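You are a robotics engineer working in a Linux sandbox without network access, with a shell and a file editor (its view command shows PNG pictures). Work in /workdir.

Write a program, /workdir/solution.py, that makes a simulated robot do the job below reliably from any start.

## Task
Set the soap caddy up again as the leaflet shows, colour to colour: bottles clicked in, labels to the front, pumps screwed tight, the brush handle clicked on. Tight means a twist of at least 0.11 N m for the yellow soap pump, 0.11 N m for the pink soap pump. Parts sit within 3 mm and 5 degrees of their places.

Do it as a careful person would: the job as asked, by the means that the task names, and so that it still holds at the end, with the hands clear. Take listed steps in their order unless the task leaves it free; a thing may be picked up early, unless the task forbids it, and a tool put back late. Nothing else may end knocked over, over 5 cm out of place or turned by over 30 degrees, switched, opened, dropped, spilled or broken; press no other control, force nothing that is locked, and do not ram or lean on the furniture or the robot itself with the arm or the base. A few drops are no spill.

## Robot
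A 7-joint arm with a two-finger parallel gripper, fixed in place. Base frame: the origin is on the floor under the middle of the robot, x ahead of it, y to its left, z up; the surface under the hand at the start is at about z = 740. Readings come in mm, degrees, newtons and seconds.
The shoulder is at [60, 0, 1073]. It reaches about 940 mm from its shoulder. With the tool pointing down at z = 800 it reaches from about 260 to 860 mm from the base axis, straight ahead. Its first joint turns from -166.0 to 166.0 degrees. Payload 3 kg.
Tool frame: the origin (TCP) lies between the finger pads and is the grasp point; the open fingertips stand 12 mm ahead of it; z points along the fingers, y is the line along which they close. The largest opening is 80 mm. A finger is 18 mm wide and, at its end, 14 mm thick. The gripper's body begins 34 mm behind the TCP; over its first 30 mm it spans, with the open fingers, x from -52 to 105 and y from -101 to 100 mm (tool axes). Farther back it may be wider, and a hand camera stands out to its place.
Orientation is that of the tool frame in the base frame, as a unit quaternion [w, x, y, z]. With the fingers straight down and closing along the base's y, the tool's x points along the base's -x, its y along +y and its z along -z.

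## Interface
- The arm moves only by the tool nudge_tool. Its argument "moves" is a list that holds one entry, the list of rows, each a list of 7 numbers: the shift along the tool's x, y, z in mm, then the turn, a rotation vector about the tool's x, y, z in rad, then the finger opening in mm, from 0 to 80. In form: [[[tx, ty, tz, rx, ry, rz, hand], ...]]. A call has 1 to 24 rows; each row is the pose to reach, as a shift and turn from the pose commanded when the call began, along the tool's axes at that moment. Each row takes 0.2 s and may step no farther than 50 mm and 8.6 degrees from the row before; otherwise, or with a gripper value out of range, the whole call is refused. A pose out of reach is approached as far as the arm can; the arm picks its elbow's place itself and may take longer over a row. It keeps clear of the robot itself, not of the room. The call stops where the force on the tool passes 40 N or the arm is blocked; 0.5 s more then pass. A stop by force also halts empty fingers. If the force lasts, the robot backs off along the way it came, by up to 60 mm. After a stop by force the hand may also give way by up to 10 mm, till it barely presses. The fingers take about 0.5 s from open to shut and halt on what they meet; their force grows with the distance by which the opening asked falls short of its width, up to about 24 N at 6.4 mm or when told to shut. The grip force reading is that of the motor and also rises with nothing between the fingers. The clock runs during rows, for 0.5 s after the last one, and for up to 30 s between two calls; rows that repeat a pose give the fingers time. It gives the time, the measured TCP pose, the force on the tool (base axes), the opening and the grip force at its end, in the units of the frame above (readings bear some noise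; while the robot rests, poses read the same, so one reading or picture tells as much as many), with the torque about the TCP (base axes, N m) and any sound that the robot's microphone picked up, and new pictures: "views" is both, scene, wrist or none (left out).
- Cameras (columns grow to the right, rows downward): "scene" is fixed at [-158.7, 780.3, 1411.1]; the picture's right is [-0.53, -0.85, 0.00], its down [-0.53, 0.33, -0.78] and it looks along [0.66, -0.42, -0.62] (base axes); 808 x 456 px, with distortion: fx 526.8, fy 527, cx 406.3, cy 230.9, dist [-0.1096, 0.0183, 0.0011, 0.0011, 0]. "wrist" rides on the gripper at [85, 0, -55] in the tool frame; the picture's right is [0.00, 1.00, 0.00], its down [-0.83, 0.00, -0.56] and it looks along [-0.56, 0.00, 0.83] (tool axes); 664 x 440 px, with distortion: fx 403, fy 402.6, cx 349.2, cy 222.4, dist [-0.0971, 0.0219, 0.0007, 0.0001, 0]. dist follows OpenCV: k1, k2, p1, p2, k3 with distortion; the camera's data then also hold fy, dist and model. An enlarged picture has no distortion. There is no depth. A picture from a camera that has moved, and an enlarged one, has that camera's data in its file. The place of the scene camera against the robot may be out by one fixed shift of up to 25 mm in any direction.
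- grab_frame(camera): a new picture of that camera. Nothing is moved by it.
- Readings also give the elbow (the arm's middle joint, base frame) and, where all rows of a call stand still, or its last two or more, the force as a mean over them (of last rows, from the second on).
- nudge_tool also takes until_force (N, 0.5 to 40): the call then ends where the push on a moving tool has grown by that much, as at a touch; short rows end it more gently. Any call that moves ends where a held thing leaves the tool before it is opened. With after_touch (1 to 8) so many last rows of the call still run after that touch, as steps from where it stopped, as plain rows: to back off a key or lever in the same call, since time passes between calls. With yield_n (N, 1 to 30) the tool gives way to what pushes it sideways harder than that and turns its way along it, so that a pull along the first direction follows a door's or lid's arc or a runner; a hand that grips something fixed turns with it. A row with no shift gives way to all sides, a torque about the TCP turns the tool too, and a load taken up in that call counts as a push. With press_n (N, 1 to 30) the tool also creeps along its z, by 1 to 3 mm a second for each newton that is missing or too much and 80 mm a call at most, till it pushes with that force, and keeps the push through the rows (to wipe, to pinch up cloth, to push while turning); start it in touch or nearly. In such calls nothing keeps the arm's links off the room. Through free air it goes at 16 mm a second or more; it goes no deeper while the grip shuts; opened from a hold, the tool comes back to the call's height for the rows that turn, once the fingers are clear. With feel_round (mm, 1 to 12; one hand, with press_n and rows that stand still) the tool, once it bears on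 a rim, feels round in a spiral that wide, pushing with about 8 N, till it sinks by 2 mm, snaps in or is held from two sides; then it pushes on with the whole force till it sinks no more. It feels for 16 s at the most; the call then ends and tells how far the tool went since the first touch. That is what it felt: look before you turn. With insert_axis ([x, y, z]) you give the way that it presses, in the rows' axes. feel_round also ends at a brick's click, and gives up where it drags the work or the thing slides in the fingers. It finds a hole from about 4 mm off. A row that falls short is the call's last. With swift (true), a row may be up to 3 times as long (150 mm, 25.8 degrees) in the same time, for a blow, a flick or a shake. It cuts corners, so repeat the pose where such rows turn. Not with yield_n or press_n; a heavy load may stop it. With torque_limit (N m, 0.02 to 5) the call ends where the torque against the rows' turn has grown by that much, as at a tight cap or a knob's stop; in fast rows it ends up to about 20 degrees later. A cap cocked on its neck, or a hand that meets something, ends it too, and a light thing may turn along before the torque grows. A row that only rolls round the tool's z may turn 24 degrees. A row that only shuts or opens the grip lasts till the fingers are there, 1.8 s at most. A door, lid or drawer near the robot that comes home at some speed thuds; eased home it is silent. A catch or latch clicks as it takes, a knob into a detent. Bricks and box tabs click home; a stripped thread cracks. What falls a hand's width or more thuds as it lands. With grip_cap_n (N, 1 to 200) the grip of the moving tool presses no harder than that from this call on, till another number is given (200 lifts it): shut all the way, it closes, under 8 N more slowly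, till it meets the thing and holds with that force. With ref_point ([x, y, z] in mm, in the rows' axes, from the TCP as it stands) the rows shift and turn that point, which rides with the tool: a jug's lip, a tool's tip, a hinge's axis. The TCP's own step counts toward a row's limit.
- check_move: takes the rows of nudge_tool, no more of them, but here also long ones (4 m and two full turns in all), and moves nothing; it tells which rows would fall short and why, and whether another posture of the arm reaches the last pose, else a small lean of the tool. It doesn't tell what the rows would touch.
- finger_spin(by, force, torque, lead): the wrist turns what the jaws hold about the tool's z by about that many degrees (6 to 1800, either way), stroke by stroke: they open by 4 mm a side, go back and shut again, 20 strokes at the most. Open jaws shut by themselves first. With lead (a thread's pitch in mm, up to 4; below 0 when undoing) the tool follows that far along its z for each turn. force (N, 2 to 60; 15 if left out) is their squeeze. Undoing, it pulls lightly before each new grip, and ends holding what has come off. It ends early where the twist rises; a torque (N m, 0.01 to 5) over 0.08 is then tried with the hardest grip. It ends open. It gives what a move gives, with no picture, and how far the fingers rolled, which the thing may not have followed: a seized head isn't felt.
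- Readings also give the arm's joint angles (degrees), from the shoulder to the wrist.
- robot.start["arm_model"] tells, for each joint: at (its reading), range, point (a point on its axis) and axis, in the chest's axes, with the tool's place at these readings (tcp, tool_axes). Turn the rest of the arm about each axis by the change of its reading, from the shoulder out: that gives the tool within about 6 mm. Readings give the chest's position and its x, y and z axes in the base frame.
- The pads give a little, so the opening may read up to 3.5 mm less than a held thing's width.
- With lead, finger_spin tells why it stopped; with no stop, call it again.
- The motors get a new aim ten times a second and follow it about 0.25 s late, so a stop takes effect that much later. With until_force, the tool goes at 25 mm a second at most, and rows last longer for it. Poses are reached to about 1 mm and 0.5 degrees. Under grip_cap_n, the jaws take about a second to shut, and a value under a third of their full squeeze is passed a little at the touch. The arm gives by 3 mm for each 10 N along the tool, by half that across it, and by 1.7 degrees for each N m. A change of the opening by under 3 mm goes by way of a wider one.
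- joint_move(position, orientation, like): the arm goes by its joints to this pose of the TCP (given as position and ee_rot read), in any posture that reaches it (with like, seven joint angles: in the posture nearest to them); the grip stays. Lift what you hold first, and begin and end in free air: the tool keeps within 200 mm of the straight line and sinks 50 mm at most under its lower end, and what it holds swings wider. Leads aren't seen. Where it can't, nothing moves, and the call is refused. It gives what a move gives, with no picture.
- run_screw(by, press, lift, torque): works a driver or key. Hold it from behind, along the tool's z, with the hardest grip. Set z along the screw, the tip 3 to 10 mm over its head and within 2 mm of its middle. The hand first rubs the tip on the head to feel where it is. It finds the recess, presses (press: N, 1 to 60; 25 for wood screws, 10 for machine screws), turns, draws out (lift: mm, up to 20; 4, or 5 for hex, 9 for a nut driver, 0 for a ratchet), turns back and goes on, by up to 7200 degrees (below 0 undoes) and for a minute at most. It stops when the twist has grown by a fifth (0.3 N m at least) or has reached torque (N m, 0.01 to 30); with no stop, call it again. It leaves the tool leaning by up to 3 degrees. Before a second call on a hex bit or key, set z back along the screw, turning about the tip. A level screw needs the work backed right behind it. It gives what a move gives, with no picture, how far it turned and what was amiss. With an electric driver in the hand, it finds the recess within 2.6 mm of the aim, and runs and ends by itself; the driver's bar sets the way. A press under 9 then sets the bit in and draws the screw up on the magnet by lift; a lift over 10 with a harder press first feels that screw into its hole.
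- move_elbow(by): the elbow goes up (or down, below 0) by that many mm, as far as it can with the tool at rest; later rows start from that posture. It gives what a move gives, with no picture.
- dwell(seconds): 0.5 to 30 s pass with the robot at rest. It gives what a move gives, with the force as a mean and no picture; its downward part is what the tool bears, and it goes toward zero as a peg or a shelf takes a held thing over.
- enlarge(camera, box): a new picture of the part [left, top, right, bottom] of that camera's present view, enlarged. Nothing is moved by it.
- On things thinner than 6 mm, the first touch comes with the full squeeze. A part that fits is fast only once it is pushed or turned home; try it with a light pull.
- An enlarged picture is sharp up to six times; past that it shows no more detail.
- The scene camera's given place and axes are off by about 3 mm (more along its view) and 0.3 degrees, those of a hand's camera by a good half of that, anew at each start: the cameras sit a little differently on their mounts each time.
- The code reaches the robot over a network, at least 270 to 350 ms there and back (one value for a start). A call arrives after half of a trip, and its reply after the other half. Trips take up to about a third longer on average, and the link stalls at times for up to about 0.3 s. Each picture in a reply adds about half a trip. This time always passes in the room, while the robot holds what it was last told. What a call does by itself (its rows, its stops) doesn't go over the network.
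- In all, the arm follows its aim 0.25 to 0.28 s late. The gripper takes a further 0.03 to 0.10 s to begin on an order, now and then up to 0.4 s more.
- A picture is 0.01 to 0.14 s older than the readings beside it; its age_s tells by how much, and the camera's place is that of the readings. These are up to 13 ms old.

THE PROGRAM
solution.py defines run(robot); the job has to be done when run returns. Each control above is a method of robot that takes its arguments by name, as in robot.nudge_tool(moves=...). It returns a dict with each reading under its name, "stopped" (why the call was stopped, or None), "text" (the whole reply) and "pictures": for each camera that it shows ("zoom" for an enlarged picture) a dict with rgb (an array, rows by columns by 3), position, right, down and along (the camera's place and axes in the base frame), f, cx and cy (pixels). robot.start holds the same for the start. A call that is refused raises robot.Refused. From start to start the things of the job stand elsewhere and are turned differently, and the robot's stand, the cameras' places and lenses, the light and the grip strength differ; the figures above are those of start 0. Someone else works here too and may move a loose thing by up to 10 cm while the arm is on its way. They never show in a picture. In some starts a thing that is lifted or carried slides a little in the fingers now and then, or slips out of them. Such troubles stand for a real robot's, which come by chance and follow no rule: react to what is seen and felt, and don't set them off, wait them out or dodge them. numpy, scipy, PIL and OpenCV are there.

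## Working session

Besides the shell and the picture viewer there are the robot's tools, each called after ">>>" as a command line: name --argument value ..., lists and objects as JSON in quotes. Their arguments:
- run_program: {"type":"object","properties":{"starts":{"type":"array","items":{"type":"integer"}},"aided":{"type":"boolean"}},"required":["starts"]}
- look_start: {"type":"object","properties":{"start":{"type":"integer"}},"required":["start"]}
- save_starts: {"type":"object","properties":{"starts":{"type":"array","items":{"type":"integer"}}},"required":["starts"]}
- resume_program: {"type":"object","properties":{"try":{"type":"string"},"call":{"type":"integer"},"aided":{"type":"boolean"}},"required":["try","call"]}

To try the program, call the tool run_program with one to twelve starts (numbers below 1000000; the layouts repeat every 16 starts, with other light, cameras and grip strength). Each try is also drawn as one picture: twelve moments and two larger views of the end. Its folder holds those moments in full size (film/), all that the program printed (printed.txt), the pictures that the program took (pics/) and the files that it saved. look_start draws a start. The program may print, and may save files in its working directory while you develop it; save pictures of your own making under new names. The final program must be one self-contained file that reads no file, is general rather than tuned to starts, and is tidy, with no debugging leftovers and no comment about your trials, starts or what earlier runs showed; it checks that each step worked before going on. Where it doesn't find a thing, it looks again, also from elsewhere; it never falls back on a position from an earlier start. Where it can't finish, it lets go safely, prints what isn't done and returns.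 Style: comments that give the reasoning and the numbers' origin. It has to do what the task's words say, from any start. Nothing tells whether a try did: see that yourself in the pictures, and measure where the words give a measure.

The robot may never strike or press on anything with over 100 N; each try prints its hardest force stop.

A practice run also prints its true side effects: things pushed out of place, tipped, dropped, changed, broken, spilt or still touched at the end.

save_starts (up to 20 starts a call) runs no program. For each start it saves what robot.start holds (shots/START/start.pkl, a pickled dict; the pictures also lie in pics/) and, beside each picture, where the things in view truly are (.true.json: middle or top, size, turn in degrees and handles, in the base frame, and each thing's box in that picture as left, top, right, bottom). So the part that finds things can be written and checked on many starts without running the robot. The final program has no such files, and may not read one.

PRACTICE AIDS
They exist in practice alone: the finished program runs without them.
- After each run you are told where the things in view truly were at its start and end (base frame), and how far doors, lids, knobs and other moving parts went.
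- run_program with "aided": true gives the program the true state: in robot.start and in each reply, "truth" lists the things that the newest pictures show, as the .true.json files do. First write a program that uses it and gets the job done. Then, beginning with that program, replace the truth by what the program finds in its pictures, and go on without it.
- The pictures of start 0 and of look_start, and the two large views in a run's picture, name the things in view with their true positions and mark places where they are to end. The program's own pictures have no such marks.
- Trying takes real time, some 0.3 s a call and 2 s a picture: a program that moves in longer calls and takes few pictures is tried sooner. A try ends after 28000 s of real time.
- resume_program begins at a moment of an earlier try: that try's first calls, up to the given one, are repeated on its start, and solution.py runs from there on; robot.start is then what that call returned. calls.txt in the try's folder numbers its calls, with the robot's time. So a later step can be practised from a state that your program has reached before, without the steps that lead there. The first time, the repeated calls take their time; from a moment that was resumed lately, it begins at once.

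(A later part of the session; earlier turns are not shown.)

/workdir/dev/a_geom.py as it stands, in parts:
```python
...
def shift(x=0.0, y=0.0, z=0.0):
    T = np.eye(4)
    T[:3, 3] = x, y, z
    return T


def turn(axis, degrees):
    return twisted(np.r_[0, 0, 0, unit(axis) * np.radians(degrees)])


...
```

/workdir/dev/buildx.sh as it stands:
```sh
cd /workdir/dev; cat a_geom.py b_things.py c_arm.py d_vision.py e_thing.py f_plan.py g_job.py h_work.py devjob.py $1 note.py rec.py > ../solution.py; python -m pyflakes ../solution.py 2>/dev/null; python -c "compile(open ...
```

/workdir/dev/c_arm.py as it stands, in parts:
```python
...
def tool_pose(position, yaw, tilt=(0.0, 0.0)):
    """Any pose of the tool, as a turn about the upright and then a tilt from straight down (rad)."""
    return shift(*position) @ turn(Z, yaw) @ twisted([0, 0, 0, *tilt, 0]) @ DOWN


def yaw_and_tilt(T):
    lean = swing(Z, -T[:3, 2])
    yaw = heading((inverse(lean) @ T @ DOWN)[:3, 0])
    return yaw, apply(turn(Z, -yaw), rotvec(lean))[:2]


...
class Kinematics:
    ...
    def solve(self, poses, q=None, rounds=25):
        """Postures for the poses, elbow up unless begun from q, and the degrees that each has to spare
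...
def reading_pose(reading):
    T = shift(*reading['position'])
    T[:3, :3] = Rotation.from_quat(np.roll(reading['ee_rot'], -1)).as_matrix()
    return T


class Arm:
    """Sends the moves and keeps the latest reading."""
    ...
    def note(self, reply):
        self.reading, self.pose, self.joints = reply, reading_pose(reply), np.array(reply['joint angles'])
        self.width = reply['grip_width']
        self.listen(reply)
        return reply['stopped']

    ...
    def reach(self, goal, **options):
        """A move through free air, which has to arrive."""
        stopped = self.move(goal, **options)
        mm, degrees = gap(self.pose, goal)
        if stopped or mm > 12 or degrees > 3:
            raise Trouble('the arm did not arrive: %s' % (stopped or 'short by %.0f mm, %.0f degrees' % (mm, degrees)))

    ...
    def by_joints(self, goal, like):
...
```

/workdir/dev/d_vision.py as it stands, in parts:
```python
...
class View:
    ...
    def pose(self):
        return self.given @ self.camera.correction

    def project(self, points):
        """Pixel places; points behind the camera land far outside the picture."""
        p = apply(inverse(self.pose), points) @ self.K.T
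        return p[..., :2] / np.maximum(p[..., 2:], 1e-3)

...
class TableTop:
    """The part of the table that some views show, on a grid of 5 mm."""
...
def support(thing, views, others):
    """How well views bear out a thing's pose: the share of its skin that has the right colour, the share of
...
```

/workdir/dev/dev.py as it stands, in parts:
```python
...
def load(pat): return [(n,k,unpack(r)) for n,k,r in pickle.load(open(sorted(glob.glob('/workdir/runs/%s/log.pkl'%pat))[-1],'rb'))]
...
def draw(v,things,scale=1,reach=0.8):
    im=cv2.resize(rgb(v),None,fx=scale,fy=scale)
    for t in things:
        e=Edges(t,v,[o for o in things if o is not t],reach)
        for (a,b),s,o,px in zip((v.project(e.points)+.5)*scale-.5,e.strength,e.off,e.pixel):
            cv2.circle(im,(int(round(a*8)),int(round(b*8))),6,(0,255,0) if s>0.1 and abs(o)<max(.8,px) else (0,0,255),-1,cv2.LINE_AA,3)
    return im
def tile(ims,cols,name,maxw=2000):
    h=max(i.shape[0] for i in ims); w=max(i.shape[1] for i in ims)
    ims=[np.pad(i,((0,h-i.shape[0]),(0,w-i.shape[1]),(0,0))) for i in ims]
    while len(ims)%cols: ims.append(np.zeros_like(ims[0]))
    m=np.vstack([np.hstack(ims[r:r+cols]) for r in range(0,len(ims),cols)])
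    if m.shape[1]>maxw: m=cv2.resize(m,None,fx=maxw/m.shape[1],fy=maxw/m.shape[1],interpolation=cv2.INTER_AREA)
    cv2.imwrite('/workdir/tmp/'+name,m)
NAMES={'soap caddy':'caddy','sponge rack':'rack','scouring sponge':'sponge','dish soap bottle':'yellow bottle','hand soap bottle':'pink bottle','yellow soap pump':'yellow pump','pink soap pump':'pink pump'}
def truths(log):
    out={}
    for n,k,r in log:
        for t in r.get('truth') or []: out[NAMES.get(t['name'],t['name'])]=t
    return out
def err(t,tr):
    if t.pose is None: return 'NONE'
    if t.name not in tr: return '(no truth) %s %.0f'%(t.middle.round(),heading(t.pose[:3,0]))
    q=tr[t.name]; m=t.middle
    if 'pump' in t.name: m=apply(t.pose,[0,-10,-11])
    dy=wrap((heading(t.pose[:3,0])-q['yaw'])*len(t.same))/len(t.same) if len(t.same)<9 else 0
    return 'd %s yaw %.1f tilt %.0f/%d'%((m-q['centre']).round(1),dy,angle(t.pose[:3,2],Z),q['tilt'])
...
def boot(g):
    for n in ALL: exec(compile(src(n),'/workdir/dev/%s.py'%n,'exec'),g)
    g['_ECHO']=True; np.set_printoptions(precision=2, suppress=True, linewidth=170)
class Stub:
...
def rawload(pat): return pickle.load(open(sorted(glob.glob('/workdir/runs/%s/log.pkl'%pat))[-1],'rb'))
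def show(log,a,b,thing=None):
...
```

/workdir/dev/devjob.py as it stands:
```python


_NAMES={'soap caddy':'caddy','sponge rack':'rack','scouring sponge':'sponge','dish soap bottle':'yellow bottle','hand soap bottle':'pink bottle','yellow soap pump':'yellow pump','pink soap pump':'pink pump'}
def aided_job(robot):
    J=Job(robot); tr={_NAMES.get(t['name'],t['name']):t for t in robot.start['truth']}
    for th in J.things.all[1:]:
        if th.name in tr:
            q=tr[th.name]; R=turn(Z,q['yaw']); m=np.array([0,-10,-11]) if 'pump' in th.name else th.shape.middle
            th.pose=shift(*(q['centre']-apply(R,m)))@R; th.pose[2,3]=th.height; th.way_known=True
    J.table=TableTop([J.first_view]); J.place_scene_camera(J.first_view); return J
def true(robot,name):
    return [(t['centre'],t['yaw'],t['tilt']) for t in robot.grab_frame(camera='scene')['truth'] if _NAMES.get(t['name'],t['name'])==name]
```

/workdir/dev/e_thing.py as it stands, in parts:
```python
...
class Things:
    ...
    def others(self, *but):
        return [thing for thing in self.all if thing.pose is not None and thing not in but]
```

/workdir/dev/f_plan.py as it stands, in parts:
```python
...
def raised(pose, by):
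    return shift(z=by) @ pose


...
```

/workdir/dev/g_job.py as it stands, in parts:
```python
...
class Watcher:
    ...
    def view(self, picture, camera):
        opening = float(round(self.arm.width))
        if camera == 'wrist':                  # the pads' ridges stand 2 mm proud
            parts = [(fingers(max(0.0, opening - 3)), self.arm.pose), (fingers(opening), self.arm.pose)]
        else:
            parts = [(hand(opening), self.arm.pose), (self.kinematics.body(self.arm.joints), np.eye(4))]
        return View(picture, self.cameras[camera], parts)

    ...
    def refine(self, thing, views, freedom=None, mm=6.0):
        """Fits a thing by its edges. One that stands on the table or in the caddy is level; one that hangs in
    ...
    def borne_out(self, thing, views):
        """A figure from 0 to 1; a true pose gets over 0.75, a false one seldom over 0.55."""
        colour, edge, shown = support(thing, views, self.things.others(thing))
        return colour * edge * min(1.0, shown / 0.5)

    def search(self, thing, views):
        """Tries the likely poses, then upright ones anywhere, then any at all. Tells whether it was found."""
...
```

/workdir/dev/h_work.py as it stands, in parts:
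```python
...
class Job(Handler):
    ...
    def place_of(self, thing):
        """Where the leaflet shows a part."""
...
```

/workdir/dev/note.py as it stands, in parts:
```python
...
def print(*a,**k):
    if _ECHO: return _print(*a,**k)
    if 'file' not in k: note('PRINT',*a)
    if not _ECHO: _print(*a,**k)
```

```bash
cd /workdir; export OMP_NUM_THREADS=1 OPENBLAS_NUM_THREADS=1; cat runs/029_start7/notes.txt | cut -c1-200 | head -50; ls runs/029_start7/pics | wc -l; cat > tmp/t11.py <<'E'
exec(open('/workdir/dev/dev.py').read()); boot(globals())
log=rawload('029_start7')
show(log,20,60,'rack')
E
python tmp/t11.py | cut -c1-210
```

```text
[38] done the table looked over True
[38] way rack inf
[38] plan rack 0.00 tilt [0.0, 0.0] [0.0, 0.0, 41.0]
[46] PRINT rack in place: the rack has shifted
[49] done rack in place False
[49] plan rack 0.00 tilt [0.0, 0.0] [0.0, 0.0, 41.0]
[58] PRINT rack in place: the fingers closed to 0 mm on the rack
[62] done rack in place False
[71] done rack found True
[71] way rack inf
[71] plan rack 0.02 tilt [0.0, 0.0] [0.0, 0.0, 41.0]
[82] PRINT rack in place: the fingers closed to 0 mm on the rack
[86] done rack in place False
[96] done rack found True
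[96] way rack inf
[96] plan rack 0.05 tilt [0.0, 0.0] [0.0, 0.0, 41.0]
[108] PRINT rack in place: the fingers closed to 0 mm on the rack
[112] done rack in place False
[122] done rack found True
[122] way rack inf
[122] plan rack 0.06 tilt [0.0, 0.0] [0.0, 0.0, 41.0]
[133] PRINT rack in place: the fingers closed to 0 mm on the rack
[137] done rack in place False
[147] done rack found True
[147] way rack inf
[147] plan rack 0.05 tilt [0.0, 0.0] [0.0, 0.0, 41.0]
[158] PRINT rack in place: the fingers closed to 0 mm on the rack
[162] done rack in place False
[172] done rack found True
[172] way rack inf
[172] plan rack 1.75 tilt [0.0, 0.0] [0.0, -0.0, 47.0]
[181] PRINT rack in place: the fingers touched something on the way to the rack
[184] done rack in place False
[185] PRINT Not done: rack in place, sponge in place, brush head in place, yellow bottle clicked in place, pink bottle clicked in place, yellow pump on its bottle, yellow pump tight, pink pump on its 
106
20 grab_ wrist true [501.0,105.0,763.0] yaw -28.0 tilt 0 inhand 
21 check
22 nudge 12x[107.2,-344.4,39.3,4.4,-19.7,-24.4] g80  t48.7 p[527.7,197.4,1180.5] y90.1 f[-0.5,-0.3,-0.4] tq-0.02 w79.9
23 nudge 7x[-1.3,-0.2,203.2,-0.0,-0.1,0.0] g80  t51.0 p[530.6,198.9,976.6] y90.2 f[0.9,-0.5,0.2] tq0.00 w79.9
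24 grab_ wrist true [501.0,105.0,763.0] yaw -28.0 tilt 0 inhand 
25 check
26 nudge 13x[-74.7,43.4,-0.7,-0.2,0.0,60.0] g80  t55.6 p[487.8,274.6,980.0] y30.2 f[0.3,0.1,-0.7] tq0.02 w79.9
27 nudge 13x[0.8,86.3,-0.1,-0.2,-0.0,60.1] g80  t59.1 p[442.2,347.3,979.8] y-30.3 f[-0.1,0.4,0.2] tq-0.01 w79.9
28 grab_ wrist true [501.0,105.0,763.0] yaw -28.0 tilt 0 inhand 
29 check
30 nudge 17x[-49.8,28.9,-0.2,0.2,0.1,-80.0] g80  t64.6 p[500.2,348.4,980.3] y50.2 f[0.2,0.4,-0.6] tq-0.02 w79.9
31 nudge 17x[-36.9,-44.2,-0.0,0.3,0.0,-80.0] g80  t68.9 p[558.8,347.0,980.1] y129.9 f[-1.4,-0.4,-0.5] tq0.04 w79.9
32 nudge 17x[36.6,-44.1,0.1,0.3,0.1,-80.0] g80  t73.2 p[616.1,347.6,979.6] y-150.2 f[0.3,-0.8,-0.6] tq0.01 w79.9
33 grab_ wrist true [501.0,105.0,763.0] yaw -28.0 tilt 0 inhand 
34 check
35 nudge 13x[-25.0,129.4,0.1,7.1,-12.6,59.6] g80  t77.8 p[658.8,223.3,979.1] y150.1 f[0.4,-0.5,0.3] tq0.01 w79.9
36 nudge 2x[7.3,0.1,29.9,-0.1,-0.0,0.0] g80  t79.1 p[659.0,222.4,949.2] y150.1 f[0.5,-0.1,0.8] tq-0.03 w79.9
37 grab_ wrist true [501.0,105.0,763.0] yaw -28.0 tilt 0 inhand 
38 grab_ scene true [501.0,105.0,763.0] yaw -28.0 tilt 0 inhand 
39 check
40 nudge 19x[-86.4,0.7,21.0,15.7,5.6,86.3] g56  t90.0 p[580.8,267.4,948.1] y62.4 f[-0.2,0.1,-0.5] tq-0.02 w56.1
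41 nudge 19x[-2.8,88.7,0.0,5.3,5.4,87.6] g56  t94.7 p[505.7,310.9,950.2] y-25.3 f[1.5,-0.6,-0.5] tq-0.01 w56.1
42 nudge 1x[0.4,-0.3,7.5,0.0,-0.1,0.0] g56  t95.8 p[503.1,310.7,942.1] y-25.3 f[0.0,0.4,0.4] tq-0.01 w56.1
43 grab_ wrist true [501.0,105.0,763.0] yaw -28.0 tilt 0 inhand 
44 grab_ scene true [501.0,105.0,763.0] yaw -28.0 tilt 0 inhand 
45 nudge 24x[3.8,1.0,117.0,0.0,-0.1,1.1] g56 {'until_': 3.5} t103.3 p[502.4,313.5,824.7] y-26.7 f[0.2,-0.5,0.8] tq-0.02 w56.1
46 grab_ wrist true [501.0,105.0,763.0] yaw -28.0 tilt 0 inhand 
47 nudge 7x[-1.0,0.8,-39.8,0.1,-0.1,0.2] g56  t106.6 p[501.8,313.0,864.5] y-26.7 f[0.3,0.6,1.2] tq0.00 w56.1
48 nudge 5x[0.0,-0.7,-77.5,0.0,0.1,-0.0] g56  t108.6 p[500.8,312.4,943.0] y-26.7 f[1.6,0.0,-0.5] tq-0.01 w56.1
49 nudge 1x[0.0,0.0,0.0,0.0,0.0,0.0] g80  t109.9 p[500.8,312.4,942.8] y-26.7 f[-0.05,-0.04,0.08] tq-0.01 w80.0
50 check
51 nudge 20x[1.0,-0.2,-0.1,-0.1,-0.1,-90.8] g56  t115.3 p[500.0,312.9,942.8] y63.9 f[-0.2,-0.1,-0.3] tq-0.01 w55.8
52 nudge 20x[0.1,0.9,-0.1,-0.1,-0.1,-90.9] g56  t120.2 p[500.1,313.3,942.3] y154.6 f[-0.6,0.4,-0.8] tq0.03 w55.8
53 grab_ wrist true [501.0,105.0,763.0] yaw -28.0 tilt 0 inhand 
54 grab_ scene true [501.0,105.0,763.0] yaw -28.0 tilt 0 inhand 
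55 nudge 24x[3.4,-0.5,117.7,-0.0,-0.1,-0.5] g56 {'until_': 3.5} t127.7 p[502.2,312.5,824.1] y155.0 f[-0.5,-0.5,-0.2] tq0.01 w55.8
56 grab_ wrist true [501.0,105.0,763.0] yaw -28.0 tilt 0 inhand 
57 nudge 6x[1.1,-0.4,29.7,0.1,-0.1,0.4] g56 {'until_': 3.5} t130.7 p[503.8,312.0,795.2] y154.9 f[0.5,0.1,0.3] tq-0.04 w55.8
58 nudge 1x[0.0,0.0,0.0,0.0,0.0,0.0] g0  t132.1 p[504.0,311.8,795.4] y154.9 f[0.06,-0.13,0.03] tq-0.01 w0.0
59 nudge 1x[0.0,0.0,0.0,0.0,0.0,0.0] g12  t133.8 p[504.0,311.8,795.4] y154.9 f[-0.09,0.11,-0.13] tq0.01 w12.2
60 nudge 7x[0.2,0.2,-40.2,0.1,-0.2,-0.1] g12  t136.1 p[504.6,311.9,835.2] y154.9 f[0.5,0.2,0.0] tq-0.02 w12.2
```

```bash
cd /workdir; export OMP_NUM_THREADS=1 OPENBLAS_NUM_THREADS=1; cat > tmp/t12.py <<'E'
exec(open('/workdir/tmp/t5.py').read().split("if __name__")[0])
log=load('029_start7'); tr=truths(log[:21]); J=Job(Stub(log[0][2])); views=[]
for n,k,r in log[:21]:
    if 'position' in r: J.arm.note(r)
    if n=='grab_frame': views.append(J.view(r['pictures'][k['camera']],k['camera']))
J.table=TableTop(views)
for th in J.things.all[:-1]: J.search(th,views); print(th.name,err(th,tr), th.pose is not None and J.borne_out(th,views))
R=J.things.rack
R.pose=J.place_of(R); J.refine(R,views); print('in tray',support(R,views,J.things.others(R)),R.pose[:3,3]-J.place_of(R)[:3,3])
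ims=[draw(v,[R],2) for v in views]
c=[cv2.getRectSubPix(im,(260,260),tuple(map(float,2*v.project(R.middle)))) for im,v in zip(ims,views)]
R.pose=shift(501,105,740)@turn(Z,-28); J.refine(R,views); print('true',support(R,views,J.things.others(R)))
ims=[draw(v,[R],2) for v in views]
c+=[cv2.getRectSubPix(im,(260,260),tuple(map(float,2*v.project(R.middle)))) for im,v in zip(ims,views)]
tile(c,5,'t12.png')
E
python tmp/t12.py
```

```text
leaflet d [  6.8 -12.1  -1.4] yaw -0.6 tilt 0/0 0.853459229600811
caddy d [-2.  -3.1  1. ] yaw -0.1 tilt 0/0 0.9713111495669451
yellow bottle d [ 0.2 -3.2  0. ] yaw 0.7 tilt 0/0 0.9328848437511649
pink bottle d [ 0.2 -4.2  0. ] yaw -0.2 tilt 0/0 0.893396233550884
sponge d [-3.5 -2.8  0. ] yaw -0.0 tilt 0/0 0.9692965021700541
drying stand d [-2.2 -2.6  0. ] yaw 0.2 tilt 0/0 0.8445740675609484
yellow pump d [ -1.2 -14.4  -6.3] yaw 45.0 tilt 99/101 0.9123503451071494
pink pump d [-1.8 -2.  -1.6] yaw 0.1 tilt 1/0 0.8489359130221479
brush handle d [-2.6 -2.4 -0.3] yaw 0.0 tilt 0/0 0.9318862782705395
brush head d [-0.1 -3.7  0.5] yaw 0.0 tilt 0/0 0.8902443838982292
in tray (np.float64(1.0), np.float64(0.7470461025118028), np.float64(4.042309624540765)) [ 1.78 -0.83 -0.  ]
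true (np.float64(0.9750234359847695), np.float64(0.9594140118581701), np.float64(2.0805971666105285))
```

View /workdir/tmp/t12.png

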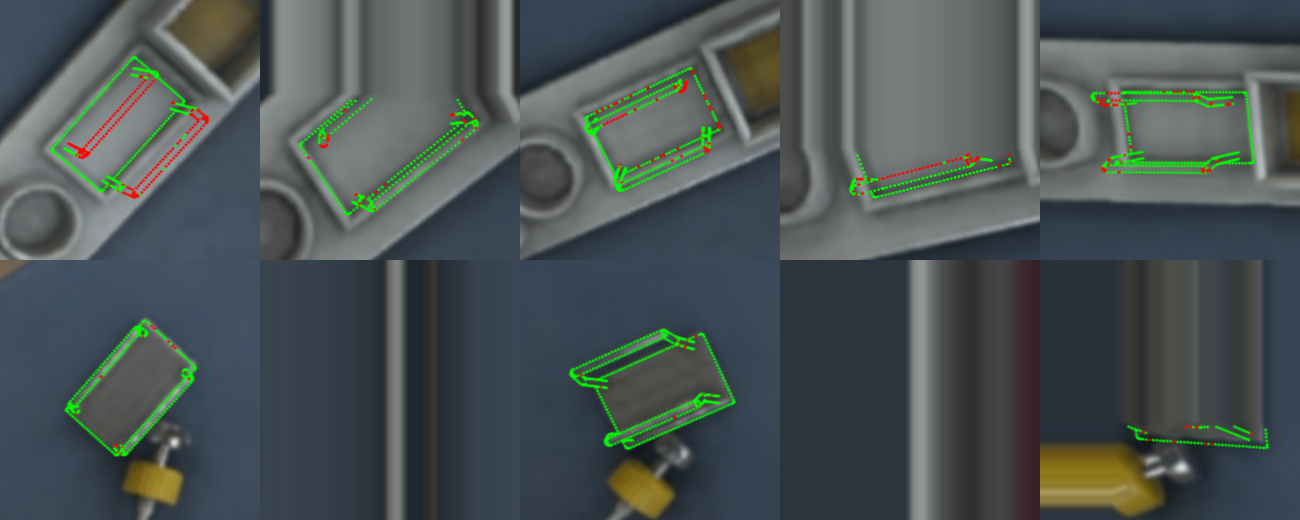

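```bash
cd /workdir; export OMP_NUM_THREADS=1 OPENBLAS_NUM_THREADS=1; grep -n "stroke\|tight\|PRINT\|seat\|done" runs/029_start4/notes.txt | cut -c1-170 | sed -n 14,90p
```

```text
37:[157] done yellow bottle clicked in place True
45:[191] seat pink bottle high 0.35 [-0.2, 0.56] [-1.5, -0.7, 3.3] ['snap']
46:[194] done pink bottle clicked in place True
52:[213] seat yellow pump high -0.60 [0.07, 0.38] [0.9, 0.8, 2.7] ['pop']
53:[213] seat yellow pump high -0.60 [0.07, 0.38] [0.9, 0.8, 2.7] ['pop']
54:[216] done yellow pump on its bottle True
55:[223] stroke 240.00 240.01 False [0.6, -0.4, 0.5] [-0.01, 0.0, -0.01] ['pop']
56:[231] stroke 180.00 420.11 False [0.6, -0.6, 0.3] [-0.01, -0.01, -0.03] ['pop']
57:[239] stroke 180.00 600.22 False [0.1, -1.7, 3.4] [0.0, -0.02, 0.07] ['pop']
58:[247] stroke 180.00 780.33 False [-0.5, -0.2, 0.8] [0.03, -0.02, 0.0] ['pop']
59:[255] stroke 139.67 891.68 True [1.0, 0.6, 0.5] [0.02, -0.02, -0.02] ['pop']
60:[256] tighten [0.06]
61:[257] tighten [0.13]
62:[261] tighten [0.17, 0.14, 0.15, 0.13]
63:[265] tighten [0.17, 0.17, 0.16, 0.17]
65:[268] tight 0.12 [1.08, 7.66]
67:[268] done yellow pump tight True
75:[291] seat pink pump high 0.14 [-0.05, 0.5] [-1.3, -1.2, 5.2] ['pop']
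76:[291] seat pink pump high 0.14 [-0.05, 0.5] [-1.3, -1.2, 5.2] ['pop']
77:[294] done pink pump on its bottle True
78:[301] stroke 255.00 254.63 False [-1.1, 2.2, -0.6] [0.07, -0.05, -0.02] ['pop']
79:[309] stroke 180.00 435.15 False [-0.9, 0.6, 0.3] [-0.15, 0.04, 0.03] ['pop']
80:[317] stroke 180.00 615.46 False [-1.1, 0.5, -0.2] [-0.03, 0.03, -0.01] ['pop']
81:[325] stroke 180.00 795.56 False [-1.4, 1.4, 2.1] [-0.05, 0.13, 0.01] ['pop']
82:[333] stroke 124.44 891.84 True [-1.0, 1.2, 0.1] [-0.05, 0.04, 0.04] ['pop']
83:[334] tighten [0.11]
84:[338] tighten [0.17, 0.14, 0.12, 0.12]
85:[340] tighten [0.14, 0.11]
86:[344] tighten [0.18, 0.15, 0.15, 0.14]
88:[347] tight -0.16 [1.08, 8.19]
90:[347] done pink pump tight True
92:[348] PRINT yellow bottle still clicked in: the pose is out of reach
93:[349] done yellow bottle still clicked in False
95:[350] PRINT yellow bottle still clicked in: the pose is out of reach
96:[351] done yellow bottle still clicked in False
98:[352] PRINT yellow bottle still clicked in: the pose is out of reach
99:[353] done yellow bottle still clicked in False
101:[354] PRINT yellow bottle still clicked in: the pose is out of reach
102:[355] done yellow bottle still clicked in False
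104:[356] PRINT yellow bottle still clicked in: the pose is out of reach
105:[357] done yellow bottle still clicked in False
107:[358] PRINT yellow bottle still clicked in: the pose is out of reach
108:[359] done yellow bottle still clicked in False
110:[360] PRINT yellow bottle still clicked in: the pose is out of reach
111:[361] done yellow bottle still clicked in False
112:[362] PRINT Not done: yellow bottle still clicked in, pink bottle still clicked in, brush handle clicked in place, the result checked
```

```bash
cd /workdir; export OMP_NUM_THREADS=1 OPENBLAS_NUM_THREADS=1; cat > tmp/t11.py <<'E'
exec(open('/workdir/dev/dev.py').read()); boot(globals())
log=rawload('029_start4')
def row(i):
    n,k,r=log[i]
    s='%d %s'%(i,n[:5])
    if n=='nudge_tool':
        m=np.array(k['moves'][0]); s+=' %dx rz%.1f g%.0f'%(len(m),np.degrees(m[-1,5]),m[-1,6])
    if 'position' in r: s+=' yaw %.1f z%.1f tq %.2f gf %.0f w%.1f q7 %.1f'%(yaw_and_tilt(reading_pose(r))[0],r['position'][2],r['wrist_torque'][2],r['grip_force'],r['grip_width'],r['joint angles'][6])
    if r.get('stopped'): s+=' STOP '+r['stopped'][:80]
    for t in r.get('truth') or []:
        nm=NAMES.get(t['name'],t['name'])
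        if nm in('yellow pump','yellow bottle','caddy'): s+=' %s %s z%s'%(nm[-4:],t['yaw'],t['centre'][2])
    _print(s)
for i in list(range(213,226))+list(range(244,269)): row(i)
_print(log[255][2]['text'])
E
python tmp/t11.py | cut -c1-250; cat runs/029_start4/printed.txt | tail -3; ls runs/029_start4
```

```text
213 nudge 16x rz0.0 g0 yaw 37.9 z875.9 tq 0.01 gf 28 w32.7 q7 26.5 addy -97.0 z760.0 ttle -97.0 z810.0 pump 83.0 z849.0
214 nudge 1x rz0.0 g46 yaw 37.9 z873.5 tq 0.00 gf 0 w46.6 q7 26.6 addy -97.0 z760.0 ttle -97.0 z810.0 pump 83.0 z849.0
215 nudge 6x rz0.0 g46 yaw 37.8 z924.9 tq 0.05 gf 0 w46.6 q7 25.8 addy -97.0 z760.0 ttle -97.0 z810.0 pump 83.0 z849.0
216 grab_ addy -97.0 z760.0 ttle -97.0 z810.0 pump 83.0 z849.0
217 check addy -97.0 z760.0 ttle -97.0 z810.0 pump 83.0 z849.0
218 nudge 1x rz0.1 g46 yaw 37.9 z940.6 tq 0.03 gf 0 w46.6 q7 25.5 addy -97.0 z760.0 ttle -97.0 z810.0 pump 83.0 z849.0
219 nudge 17x rz-79.5 g46 yaw 117.5 z941.9 tq 0.00 gf 0 w46.6 q7 -48.9 addy -97.0 z760.0 ttle -97.0 z810.0 pump 83.0 z849.0
220 nudge 17x rz-79.5 g46 yaw -163.2 z942.0 tq 0.00 gf 0 w46.6 q7 -123.3 addy -97.0 z760.0 ttle -97.0 z810.0 pump 83.0 z849.0
221 nudge 13x rz-0.0 g46 yaw -163.3 z876.9 tq -0.04 gf 0 w46.6 q7 -121.2 addy -97.0 z760.0 ttle -97.0 z810.0 pump 83.0 z849.0
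222 nudge 1x rz0.0 g0 yaw -163.3 z877.1 tq 0.00 gf 28 w33.0 q7 -121.1 addy -97.0 z760.0 ttle -97.0 z810.0 pump 83.0 z849.0
223 nudge 24x rz240.0 g0 yaw -43.3 z875.4 tq -0.01 gf 28 w33.0 q7 99.7 addy -97.0 z760.0 ttle -99.0 z810.0 pump -157.0 z847.0
224 nudge 1x rz0.0 g46 yaw -43.2 z875.4 tq -0.03 gf 0 w46.2 q7 99.6 addy -97.0 z760.0 ttle -99.0 z810.0 pump -157.0 z847.0
225 nudge 5x rz0.0 g46 yaw -43.3 z942.1 tq 0.00 gf 0 w46.2 q7 99.5 addy -97.0 z760.0 ttle -99.0 z810.0 pump -157.0 z847.0
244 nudge 19x rz-89.9 g46 yaw 136.5 z941.8 tq -0.02 gf 0 w46.0 q7 -70.6 addy -97.0 z760.0 ttle -98.0 z810.0 pump -157.0 z844.0
245 nudge 14x rz-0.1 g46 yaw 136.9 z872.0 tq 0.01 gf 0 w46.0 q7 -69.8 addy -97.0 z760.0 ttle -98.0 z810.0 pump -157.0 z844.0
246 nudge 1x rz0.0 g0 yaw 136.9 z872.2 tq -0.02 gf 28 w33.4 q7 -69.8 addy -97.0 z760.0 ttle -98.0 z810.0 pump -157.0 z844.0
247 nudge 18x rz180.0 g0 yaw -43.2 z870.5 tq 0.00 gf 28 w33.4 q7 95.5 addy -97.0 z760.0 ttle -98.0 z810.0 pump 23.0 z842.0
248 nudge 1x rz0.0 g46 yaw -43.1 z870.5 tq 0.00 gf 0 w46.2 q7 95.5 addy -97.0 z760.0 ttle -98.0 z810.0 pump 23.0 z842.0
249 nudge 5x rz0.0 g46 yaw -43.1 z941.5 tq -0.01 gf 0 w46.2 q7 95.9 addy -97.0 z760.0 ttle -98.0 z810.0 pump 23.0 z842.0
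250 check addy -97.0 z760.0 ttle -98.0 z810.0 pump 23.0 z842.0
251 nudge 17x rz-77.4 g46 yaw 34.1 z941.9 tq -0.04 gf 0 w46.2 q7 23.2 addy -97.0 z760.0 ttle -98.0 z810.0 pump 23.0 z842.0
252 nudge 17x rz-77.4 g46 yaw 111.7 z941.9 tq 0.01 gf 0 w46.2 q7 -49.0 addy -97.0 z760.0 ttle -98.0 z810.0 pump 23.0 z842.0
253 nudge 15x rz0.0 g46 yaw 111.7 z871.3 tq -0.01 gf 0 w46.2 q7 -47.8 addy -97.0 z760.0 ttle -98.0 z810.0 pump 23.0 z842.0
254 nudge 1x rz0.0 g0 yaw 111.7 z871.5 tq 0.00 gf 28 w33.3 q7 -47.8 addy -97.0 z760.0 ttle -98.0 z810.0 pump 23.0 z842.0
255 nudge 12x rz111.7 g0 yaw 0.3 z870.4 tq -0.02 gf 28 w33.3 q7 53.4 STOP stopped in row 12: the torque grew by the amount asked; the commanded pose is no addy -97.0 z760.0 ttle -98.0 z810.0 pump -88.0 z841.0
256 nudge 2x rz0.6 g0 yaw -0.0 z870.4 tq 0.06 gf 28 w33.3 q7 53.8 addy -97.0 z760.0 ttle -98.0 z810.0 pump -88.0 z841.0
257 nudge 2x rz0.6 g0 yaw -0.5 z870.4 tq 0.13 gf 28 w33.3 q7 54.2 addy -97.0 z760.0 ttle -99.0 z810.0 pump -89.0 z841.0
258 nudge 2x rz0.6 g0 yaw -1.1 z870.4 tq 0.17 gf 28 w33.3 q7 54.8 addy -97.0 z760.0 ttle -99.0 z810.0 pump -90.0 z841.0
259 dwell yaw -1.1 z870.4 tq 0.14 gf 27 w33.3 q7 54.8 addy -97.0 z760.0 ttle -99.0 z810.0 pump -90.0 z841.0
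260 dwell yaw -1.1 z870.4 tq 0.15 gf 28 w33.3 q7 54.8 addy -97.0 z760.0 ttle -99.0 z810.0 pump -90.0 z841.0
261 dwell yaw -1.1 z870.4 tq 0.13 gf 27 w33.3 q7 54.8 addy -97.0 z760.0 ttle -99.0 z810.0 pump -90.0 z841.0
262 nudge 2x rz0.6 g0 yaw -1.5 z870.3 tq 0.17 gf 28 w33.3 q7 55.1 addy -97.0 z760.0 ttle -99.0 z810.0 pump -90.0 z841.0
263 dwell yaw -1.5 z870.3 tq 0.17 gf 28 w33.3 q7 55.1 addy -97.0 z760.0 ttle -99.0 z810.0 pump -90.0 z841.0
264 dwell yaw -1.6 z870.3 tq 0.16 gf 28 w33.3 q7 55.1 addy -97.0 z760.0 ttle -99.0 z810.0 pump -90.0 z841.0
265 dwell yaw -1.6 z870.3 tq 0.17 gf 28 w33.3 q7 55.2 addy -97.0 z760.0 ttle -99.0 z810.0 pump -90.0 z841.0
266 nudge 1x rz0.0 g46 yaw -2.1 z870.3 tq -0.01 gf 0 w46.3 q7 55.6 addy -97.0 z760.0 ttle -99.0 z810.0 pump -90.0 z841.0
267 nudge 5x rz-0.0 g46 yaw -2.1 z942.1 tq 0.02 gf 0 w46.3 q7 56.0 addy -97.0 z760.0 ttle -99.0 z810.0 pump -90.0 z841.0
268 grab_ addy -97.0 z760.0 ttle -99.0 z810.0 pump -90.0 z841.0
t: 551.1
position: [465.1, 588.1, 870.4]
ee_rot: [-0.002, -0.003, 1.0, -0.001]
force: [1.0, 0.6, 0.5]
wrist_torque: [0.02, -0.02, -0.02]
grip_width: 33.3
grip_force: 27.8
joint angles: [58.2, 42.5, -3.4, 85.8, 3.0, 52.0, 53.4]
elbow: [209.7, 230.0, 1251.1]
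joints allow a turn about the tool's z of: [80.0, -290.0]
chest position: [-0.0, -0.0, 1073.1]
chest axes: [[1.0, 0.0, 0.0], [0.0, 1.0, 0.0], [0.0, 0.0, 1.0]]
stopped in row 12: the torque grew by the amount asked; the commanded pose is now the measured one
yellow bottle still clicked in: the pose is out of reach
Not done: yellow bottle still clicked in, pink bottle still clicked in, brush handle clicked in place, the result checked
calls 362 cpu 86
calls.txt
film
film.png
log.pkl
notes.txt
pics
printed.txt
solution.py
```

```bash
cd /workdir; export OMP_NUM_THREADS=1 OPENBLAS_NUM_THREADS=1; cat > tmp/t11.py <<'E'
exec(open('/workdir/dev/dev.py').read()); boot(globals())
log=rawload('029_start4')
last=None
for i,(n,k,r) in enumerate(log):
    if 'position' in r:
        q=np.array(r['joint angles'])
        if last is None or abs(q[2]-last)>7 or i>345:
            m=np.array(k['moves'][0])[-1] if 'moves' in k else np.zeros(7)
            _print(i,n[:6],np.r_[m[:3],np.degrees(m[3:6])].round().tolist(),np.round(r['position']).tolist(),q.round().tolist()); last=q[2]
    elif i>345: _print(i,n,r.get('text','')[:200])
_print(log[0][2]['arm_model']['range'])
E
python tmp/t11.py | cut -c1-200 | sed 's/\.0//g' | head -70
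```

```text
0 start [0, 0, 0, 0, 0, 0] [489, 159, 1030] [20, -12, 0, 139, 0, 54, 20]
11 nudge_ [145, 124, 21, 4, 12, -14] [404, 347, 1183] [33, 1, 12, 99, -0, 101, 0]
14 nudge_ [-103, 157, -38, 4, -12, -14] [370, 536, 1183] [43, 18, 21, 78, -6, 93, 4]
30 nudge_ [-50, -29, -0, -0, -0, 80] [483, 526, 980] [40, 28, 13, 95, -7, 59, -74]
31 nudge_ [-37, 44, -0, -0, -0, 80] [426, 525, 980] [51, 21, 4, 104, -2, 55, 7]
32 nudge_ [37, 44, 0, -0, 0, 80] [368, 526, 980] [62, 16, -3, 111, 1, 53, 89]
41 nudge_ [-346, 183, 85, 5, 13, 46] [191, 563, 949] [64, 14, 14, 120, -5, 47, 6]
54 nudge_ [-19, -269, 0, 1, 2, -10] [456, 507, 841] [46, 34, 6, 105, -7, 42, -26]
65 nudge_ [147, -93, 5, 1, -1, -60] [531, 353, 942] [24, 16, 14, 118, -6, 46, -102]
78 nudge_ [-153, -81, 1, 0, -0, 60] [458, 508, 888] [51, 29, 1, 106, -0, 45, -31]
89 nudge_ [-142, 319, 1, 0, 0, -17] [156, 685, 942] [72, 33, 11, 91, -7, 57, -14]
103 nudge_ [-23, -185, -1, 0, 0, 0] [446, 425, 825] [48, 27, 0, 122, -1, 32, -20]
113 nudge_ [-303, 279, -6, -4, -33, -14] [299, 810, 950] [66, 50, 10, 73, -3, 26, -10]
135 nudge_ [-40, 0, -68, -0, -0, 0] [178, 634, 946] [56, 20, 23, 127, -3, 5, -11]
136 nudge_ [-21, -1, 12, -24, 24, -88] [180, 660, 947] [46, 35, 41, 96, -26, 58, -85]
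148 nudge_ [141, 36, 0, 0, -0, 93] [322, 622, 894] [49, 35, 20, 98, -15, 49, -10]
149 nudge_ [27, -143, -0, 1, -0, 93] [464, 586, 894] [54, 40, 2, 87, -2, 53, 63]
160 nudge_ [29, 49, -0, 3, 5, -82] [440, 640, 955] [50, 48, 16, 64, -13, 74, -10]
161 nudge_ [-45, 35, -4, 11, 5, -82] [417, 693, 956] [53, 54, 23, 56, -30, 75, -82]
162 nudge_ [-40, -40, -8, 19, 5, -80] [394, 746, 957] [44, 55, 38, 64, -39, 55, -158]
166 nudge_ [0, -0, -0, -16, -8, 79] [307, 656, 956] [48, 37, 28, 87, -26, 62, -75]
167 nudge_ [0, -0, -0, -2, -8, 80] [307, 657, 957] [54, 32, 19, 92, -12, 53, -4]
168 nudge_ [0, 0, -0, 12, -8, 79] [307, 657, 956] [72, 31, -0, 93, -16, 53, 81]
173 nudge_ [-95, -5, 23, -6, 4, -30] [381, 730, 944] [63, 51, 8, 62, -14, 60, 43]
185 nudge_ [-0, 0, -0, -9, -0, -52] [365, 473, 894] [32, 16, 24, 131, -4, 24, -24]
197 nudge_ [-8, -92, 1, 9, 4, 70] [530, 352, 942] [23, 15, 14, 121, -8, 41, 30]
198 nudge_ [-89, -23, 6, 2, 4, 71] [622, 349, 942] [29, 27, 3, 100, -1, 52, 91]
209 nudge_ [285, -3, 2, 1, 0, -95] [467, 588, 965] [39, 38, 22, 81, -14, 65, 25]
219 nudge_ [0, 0, -0, 1, -1, -80] [466, 588, 942] [30, 42, 34, 83, -25, 62, -49]
220 nudge_ [-0, 0, -0, 0, -0, -80] [465, 588, 942] [22, 46, 46, 83, -35, 65, -123]
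223 nudge_ [0, 0, 2, 0, 0, 240] [465, 588, 875] [54, 42, 2, 86, -2, 52, 100]
227 nudge_ [0, 0, -0, 0, 0, -90] [465, 587, 942] [42, 38, 17, 84, -12, 60, 15]
228 nudge_ [-0, 0, -0, 0, -0, -90] [465, 588, 942] [30, 42, 34, 84, -25, 62, -68]
231 nudge_ [0, 0, 2, 0, 0, 180] [465, 588, 874] [56, 42, -0, 86, 1, 52, 98]
235 nudge_ [0, -0, -0, 0, 0, -90] [465, 588, 942] [44, 38, 15, 84, -10, 60, 14]
236 nudge_ [0, -0, -0, 0, -0, -90] [465, 588, 943] [33, 41, 30, 84, -22, 62, -70]
239 nudge_ [0, 0, 2, 0, 0, 180] [465, 588, 873] [58, 42, -4, 86, 4, 52, 97]
243 nudge_ [-0, -0, -0, 0, -0, -90] [466, 588, 942] [46, 37, 12, 84, -8, 59, 13]
244 nudge_ [0, 0, -0, 0, -0, -90] [464, 588, 942] [35, 40, 27, 84, -19, 61, -71]
247 nudge_ [0, 0, 2, 0, 0, 180] [465, 588, 870] [60, 42, -6, 86, 6, 51, 96]
251 nudge_ [0, 0, -0, 0, 0, -77] [465, 588, 942] [52, 37, 5, 84, -4, 59, 23]
252 nudge_ [0, 0, -0, 0, 0, -77] [465, 587, 942] [41, 38, 19, 84, -14, 60, -49]
255 nudge_ [0, 0, 1, 0, 0, 112] [465, 588, 870] [58, 42, -3, 86, 3, 52, 53]
271 nudge_ [-133, -112, -0, 0, -0, -106] [593, 471, 963] [32, 35, 12, 84, -8, 61, -58]
272 nudge_ [144, -97, 1, 0, -0, -106] [721, 355, 963] [12, 46, 25, 70, -19, 68, -173]
275 nudge_ [-48, -7, -0, 0, -0, 101] [676, 337, 963] [20, 33, 11, 88, -6, 59, -77]
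287 nudge_ [-95, 217, -0, 1, 1, -95] [441, 362, 964] [14, 5, 30, 131, -4, 44, -156]
300 nudge_ [0, 0, 2, 0, 0, 240] [440, 364, 875] [48, 14, -4, 132, 2, 33, 85]
306 nudge_ [-0, -0, 0, 0, -0, -90] [440, 363, 942] [39, 7, 5, 131, -1, 42, -79]
309 nudge_ [0, 0, 2, 0, 0, 180] [440, 363, 874] [67, 16, -23, 132, 11, 34, 94]
313 nudge_ [0, 0, -0, -0, -0, -90] [440, 363, 942] [59, 7, -16, 131, 3, 42, 9]
317 nudge_ [0, 0, 2, 0, 0, 180] [440, 364, 872] [85, 20, -40, 132, 22, 35, 86]
322 nudge_ [0, -0, 0, 0, 0, -90] [440, 362, 942] [74, 7, -30, 131, 5, 42, -82]
325 nudge_ [0, 0, 2, 0, 0, 180] [439, 363, 871] [103, 29, -58, 130, 39, 40, 75]
327 nudge_ [-0, 0, -71, 0, 0, 0] [440, 364, 941] [114, 21, -72, 130, 28, 47, 82]
329 nudge_ [-0, 0, -0, -0, 0, -77] [440, 363, 942] [101, 12, -57, 131, 15, 43, 14]
330 nudge_ [-0, -0, -0, 0, 0, -78] [440, 363, 942] [89, 9, -45, 131, 10, 43, -60]
333 nudge_ [0, 0, 1, 0, 0, 96] [440, 363, 870] [102, 28, -57, 130, 38, 40, 17]
346 nudge_ [-0, -0, -72, -0, 0, -0] [440, 362, 942] [114, 20, -72, 130, 26, 46, 26]
347 grab_frame taken
348 nudge_ [-1, -1, -188, 0, -0, -0] [440, 362, 1130] [146, 20, -110, 116, 20, 73, 30]
349 nudge_ [0, 0, 0, 0, 0, 0] [440, 362, 1130] [146, 20, -110, 116, 20, 73, 30]
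350 nudge_ [-0, 0, -0, 0, 0, -0] [440, 362, 1130] [146, 20, -110, 116, 20, 73, 30]
351 nudge_ [0, 0, 0, 0, 0, 0] [440, 362, 1130] [146, 20, -110, 116, 20, 73, 30]
352 nudge_ [-0, -0, -0, -0, -0, -0] [440, 362, 1130] [146, 20, -110, 116, 20, 73, 30]
353 nudge_ [0, 0, 0, 0, 0, 0] [441, 362, 1130] [146, 20, -110, 116, 20, 73, 30]
354 nudge_ [-1, -0, -0, -0, -0, -0] [441, 362, 1130] [146, 20, -110, 116, 20, 73, 30]
355 nudge_ [0, 0, 0, 0, 0, 0] [441, 362, 1130] [146, 20, -110, 116, 20, 73, 30]
356 nudge_ [-0, -0, -0, -0, -0, -0] [441, 362, 1130] [146, 20, -110, 116, 20, 73, 30]
357 nudge_ [0, 0, 0, 0, 0, 0] [441, 362, 1130] [146, 20, -110, 116, 20, 73, 30]
```

```bash
cd /workdir/dev; cat > x3.py <<'E'


def run(robot):
    arm = Arm(robot)
    def q(tag): print(tag, arm.reading['t'], arm.joints.round().tolist(), np.round(arm.reading['position'],1).tolist(), np.round(arm.reading['elbow']).tolist())
    for place in ((440, 363, 1000), (400, 100, 1000), (600, 400, 1000)):
        arm.reach(tool_pose(place, 60)); q('at')
        for k in range(4):
            arm.reach(arm.aim @ turn(Z, -120)); arm.reach(raised(arm.aim, -60)); arm.reach(arm.aim @ turn(Z, 120)); arm.reach(raised(arm.aim, 60)); q('cycle')
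        for k in range(2):
            r = robot.move_elbow(by=200); arm.note(r); q('elbow'); print(r['text'].split('\n')[-1])
    (qq,), _ = arm.kinematics.solve([arm.pose]); qq2 = qq.copy(); qq2[0] += 40; qq2[2] -= 60
    arm.by_joints(arm.pose, qq2); q('joints'); print(arm.reading['text'].split('\n')[-1])
    r = robot.move_elbow(by=500); arm.note(r); q('elbow'); print(r['text'].split('\n')[-1])
E
bash buildx.sh x3.py
```

```text
(no output)
```

>>> run_program --starts '[4]'

```text
start 4: the program ran to its end; ended at 222 s after 83 calls; force stops 0; side effects: none; picture: runs/030_start4/film.png
truly, at the start (base frame, mm): soap caddy middle [452.0, 476.0, 760.0], turned -97.0 degrees; sponge rack middle [192.0, 563.0, 763.0], turned 74.0 degrees; scouring sponge middle [608.0, 196.0, 768.0], turned 24.0 degrees; brush head middle [157.0, 685.0, 763.0], turned -61.0 degrees; dish soap bottle middle [302.0, 837.0, 796.0], turned 83.0 degrees; yellow soap pump middle [620.0, 340.0, 811.0], turned -13.0 degrees; hand soap bottle middle [389.0, 736.0, 796.0], turned -150.0 degrees; pink soap pump middle [673.0, 328.0, 811.0], turned -13.0 degrees; brush handle middle [729.0, 326.0, 806.0], turned -13.0 degrees; drying stand middle [676.0, 338.0, 781.0], turned -13.0 degrees
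truly, at the end (base frame, mm): soap caddy middle [452.0, 476.0, 760.0], turned -97.0 degrees; sponge rack middle [192.0, 563.0, 763.0], turned 74.0 degrees; scouring sponge middle [608.0, 196.0, 768.0], turned 24.0 degrees; brush head middle [157.0, 685.0, 763.0], turned -61.0 degrees; dish soap bottle middle [302.0, 837.0, 796.0], turned 83.0 degrees; yellow soap pump middle [620.0, 340.0, 811.0], turned -13.0 degrees; hand soap bottle middle [389.0, 736.0, 796.0], turned -150.0 degrees; pink soap pump middle [673.0, 328.0, 811.0], turned -13.0 degrees; brush handle middle [729.0, 326.0, 806.0], turned -13.0 degrees; drying stand middle [676.0, 338.0, 781.0], turned -13.0 degrees; leaflet middle [704.0, 719.0, 873.0], turned -44.0 degrees
0, 1.0]]
at 76.3 [41.0, -32.0, -26.0, 159.0, -17.0, 52.0, -30.0] [399.0, 100.2, 999.4] [6.0, -98.0, 1380.0]
cycle 93.1 [46.0, -33.0, -30.0, 158.0, -20.0, 53.0, -28.0] [399.7, 99.6, 999.7] [11.0, -110.0, 1378.0]
cycle 109.9 [49.0, -34.0, -34.0, 158.0, -23.0, 54.0, -26.0] [399.8, 99.8, 1000.5] [16.0, -122.0, 1372.0]
cycle 127.0 [53.0, -36.0, -38.0, 158.0, -26.0, 55.0, -23.0] [399.7, 100.1, 999.6] [22.0, -136.0, 1367.0]
cycle 144.1 [57.0, -38.0, -42.0, 158.0, -30.0, 56.0, -20.0] [399.4, 99.7, 1000.1] [27.0, -152.0, 1360.0]
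elbow 145.7 [35.0, -31.0, -19.0, 159.0, -13.0, 51.0, -34.0] [399.4, 99.9, 999.9] [-2.0, -77.0, 1386.0]
chest axes: [[1.0, 0.0, 0.0], [0.0, 1.0, 0.0], [0.0, 0.0, 1.0]]
elbow 146.9 [35.0, -31.0, -19.0, 159.0, -13.0, 51.0, -34.0] [399.4, 99.9, 1000.1] [-2.0, -77.0, 1386.0]
chest axes: [[1.0, 0.0, 0.0], [0.0, 1.0, 0.0], [0.0, 0.0, 1.0]]
at 150.4 [45.0, 26.0, -10.0, 94.0, 5.0, 61.0, -26.0] [599.8, 399.9, 999.8] [219.0, 138.0, 1323.0]
cycle 167.3 [48.0, 26.0, -13.0, 94.0, 6.0, 61.0, -27.0] [599.7, 399.2, 1000.7] [216.0, 143.0, 1325.0]
cycle 184.1 [51.0, 26.0, -18.0, 94.0, 9.0, 61.0, -29.0] [600.5, 400.2, 1000.1] [210.0, 150.0, 1322.0]
cycle 201.0 [54.0, 27.0, -21.0, 94.0, 11.0, 61.0, -30.0] [600.6, 400.1, 999.9] [207.0, 155.0, 1321.0]
cycle 217.8 [56.0, 27.0, -24.0, 94.0, 12.0, 62.0, -31.0] [600.2, 400.8, 1000.3] [204.0, 160.0, 1318.0]
elbow 219.0 [56.0, 27.0, -24.0, 94.0, 12.0, 62.0, -31.0] [600.2, 400.8, 1000.3] [204.0, 160.0, 1318.0]
chest axes: [[1.0, 0.0, 0.0], [0.0, 1.0, 0.0], [0.0, 0.0, 1.0]]
elbow 220.2 [56.0, 27.0, -24.0, 94.0, 12.0, 62.0, -31.0] [600.2, 400.8, 1000.3] [204.0, 160.0, 1318.0]
chest axes: [[1.0, 0.0, 0.0], [0.0, 1.0, 0.0], [0.0, 0.0, 1.0]]
joints 221.6 [68.0, 30.0, -38.0, 93.0, 20.0, 63.0, -35.0] [600.4, 400.4, 999.9] [189.0, 181.0, 1312.0]
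chest axes: [[1.0, 0.0, 0.0], [0.0, 1.0, 0.0], [0.0, 0.0, 1.0]]
REFUSED move_elbow 500 is not a number from -400 to 400
Traceback (most recent call last):
  File "solution.py", line 1955, in run
    try: _run(r)
         ~~~~^^^
  File "solution.py", line 1921, in run
    r = robot.move_elbow(by=500); arm.note(r); q('elbow'); print(r['text'].split('\n')[-1])
  File "solution.py", line 1946, in g
    try: rep=f(**kw)
             ~^^^^^^
Refused: 500 is not a number from -400 to 400
calls 83 cpu 0
```

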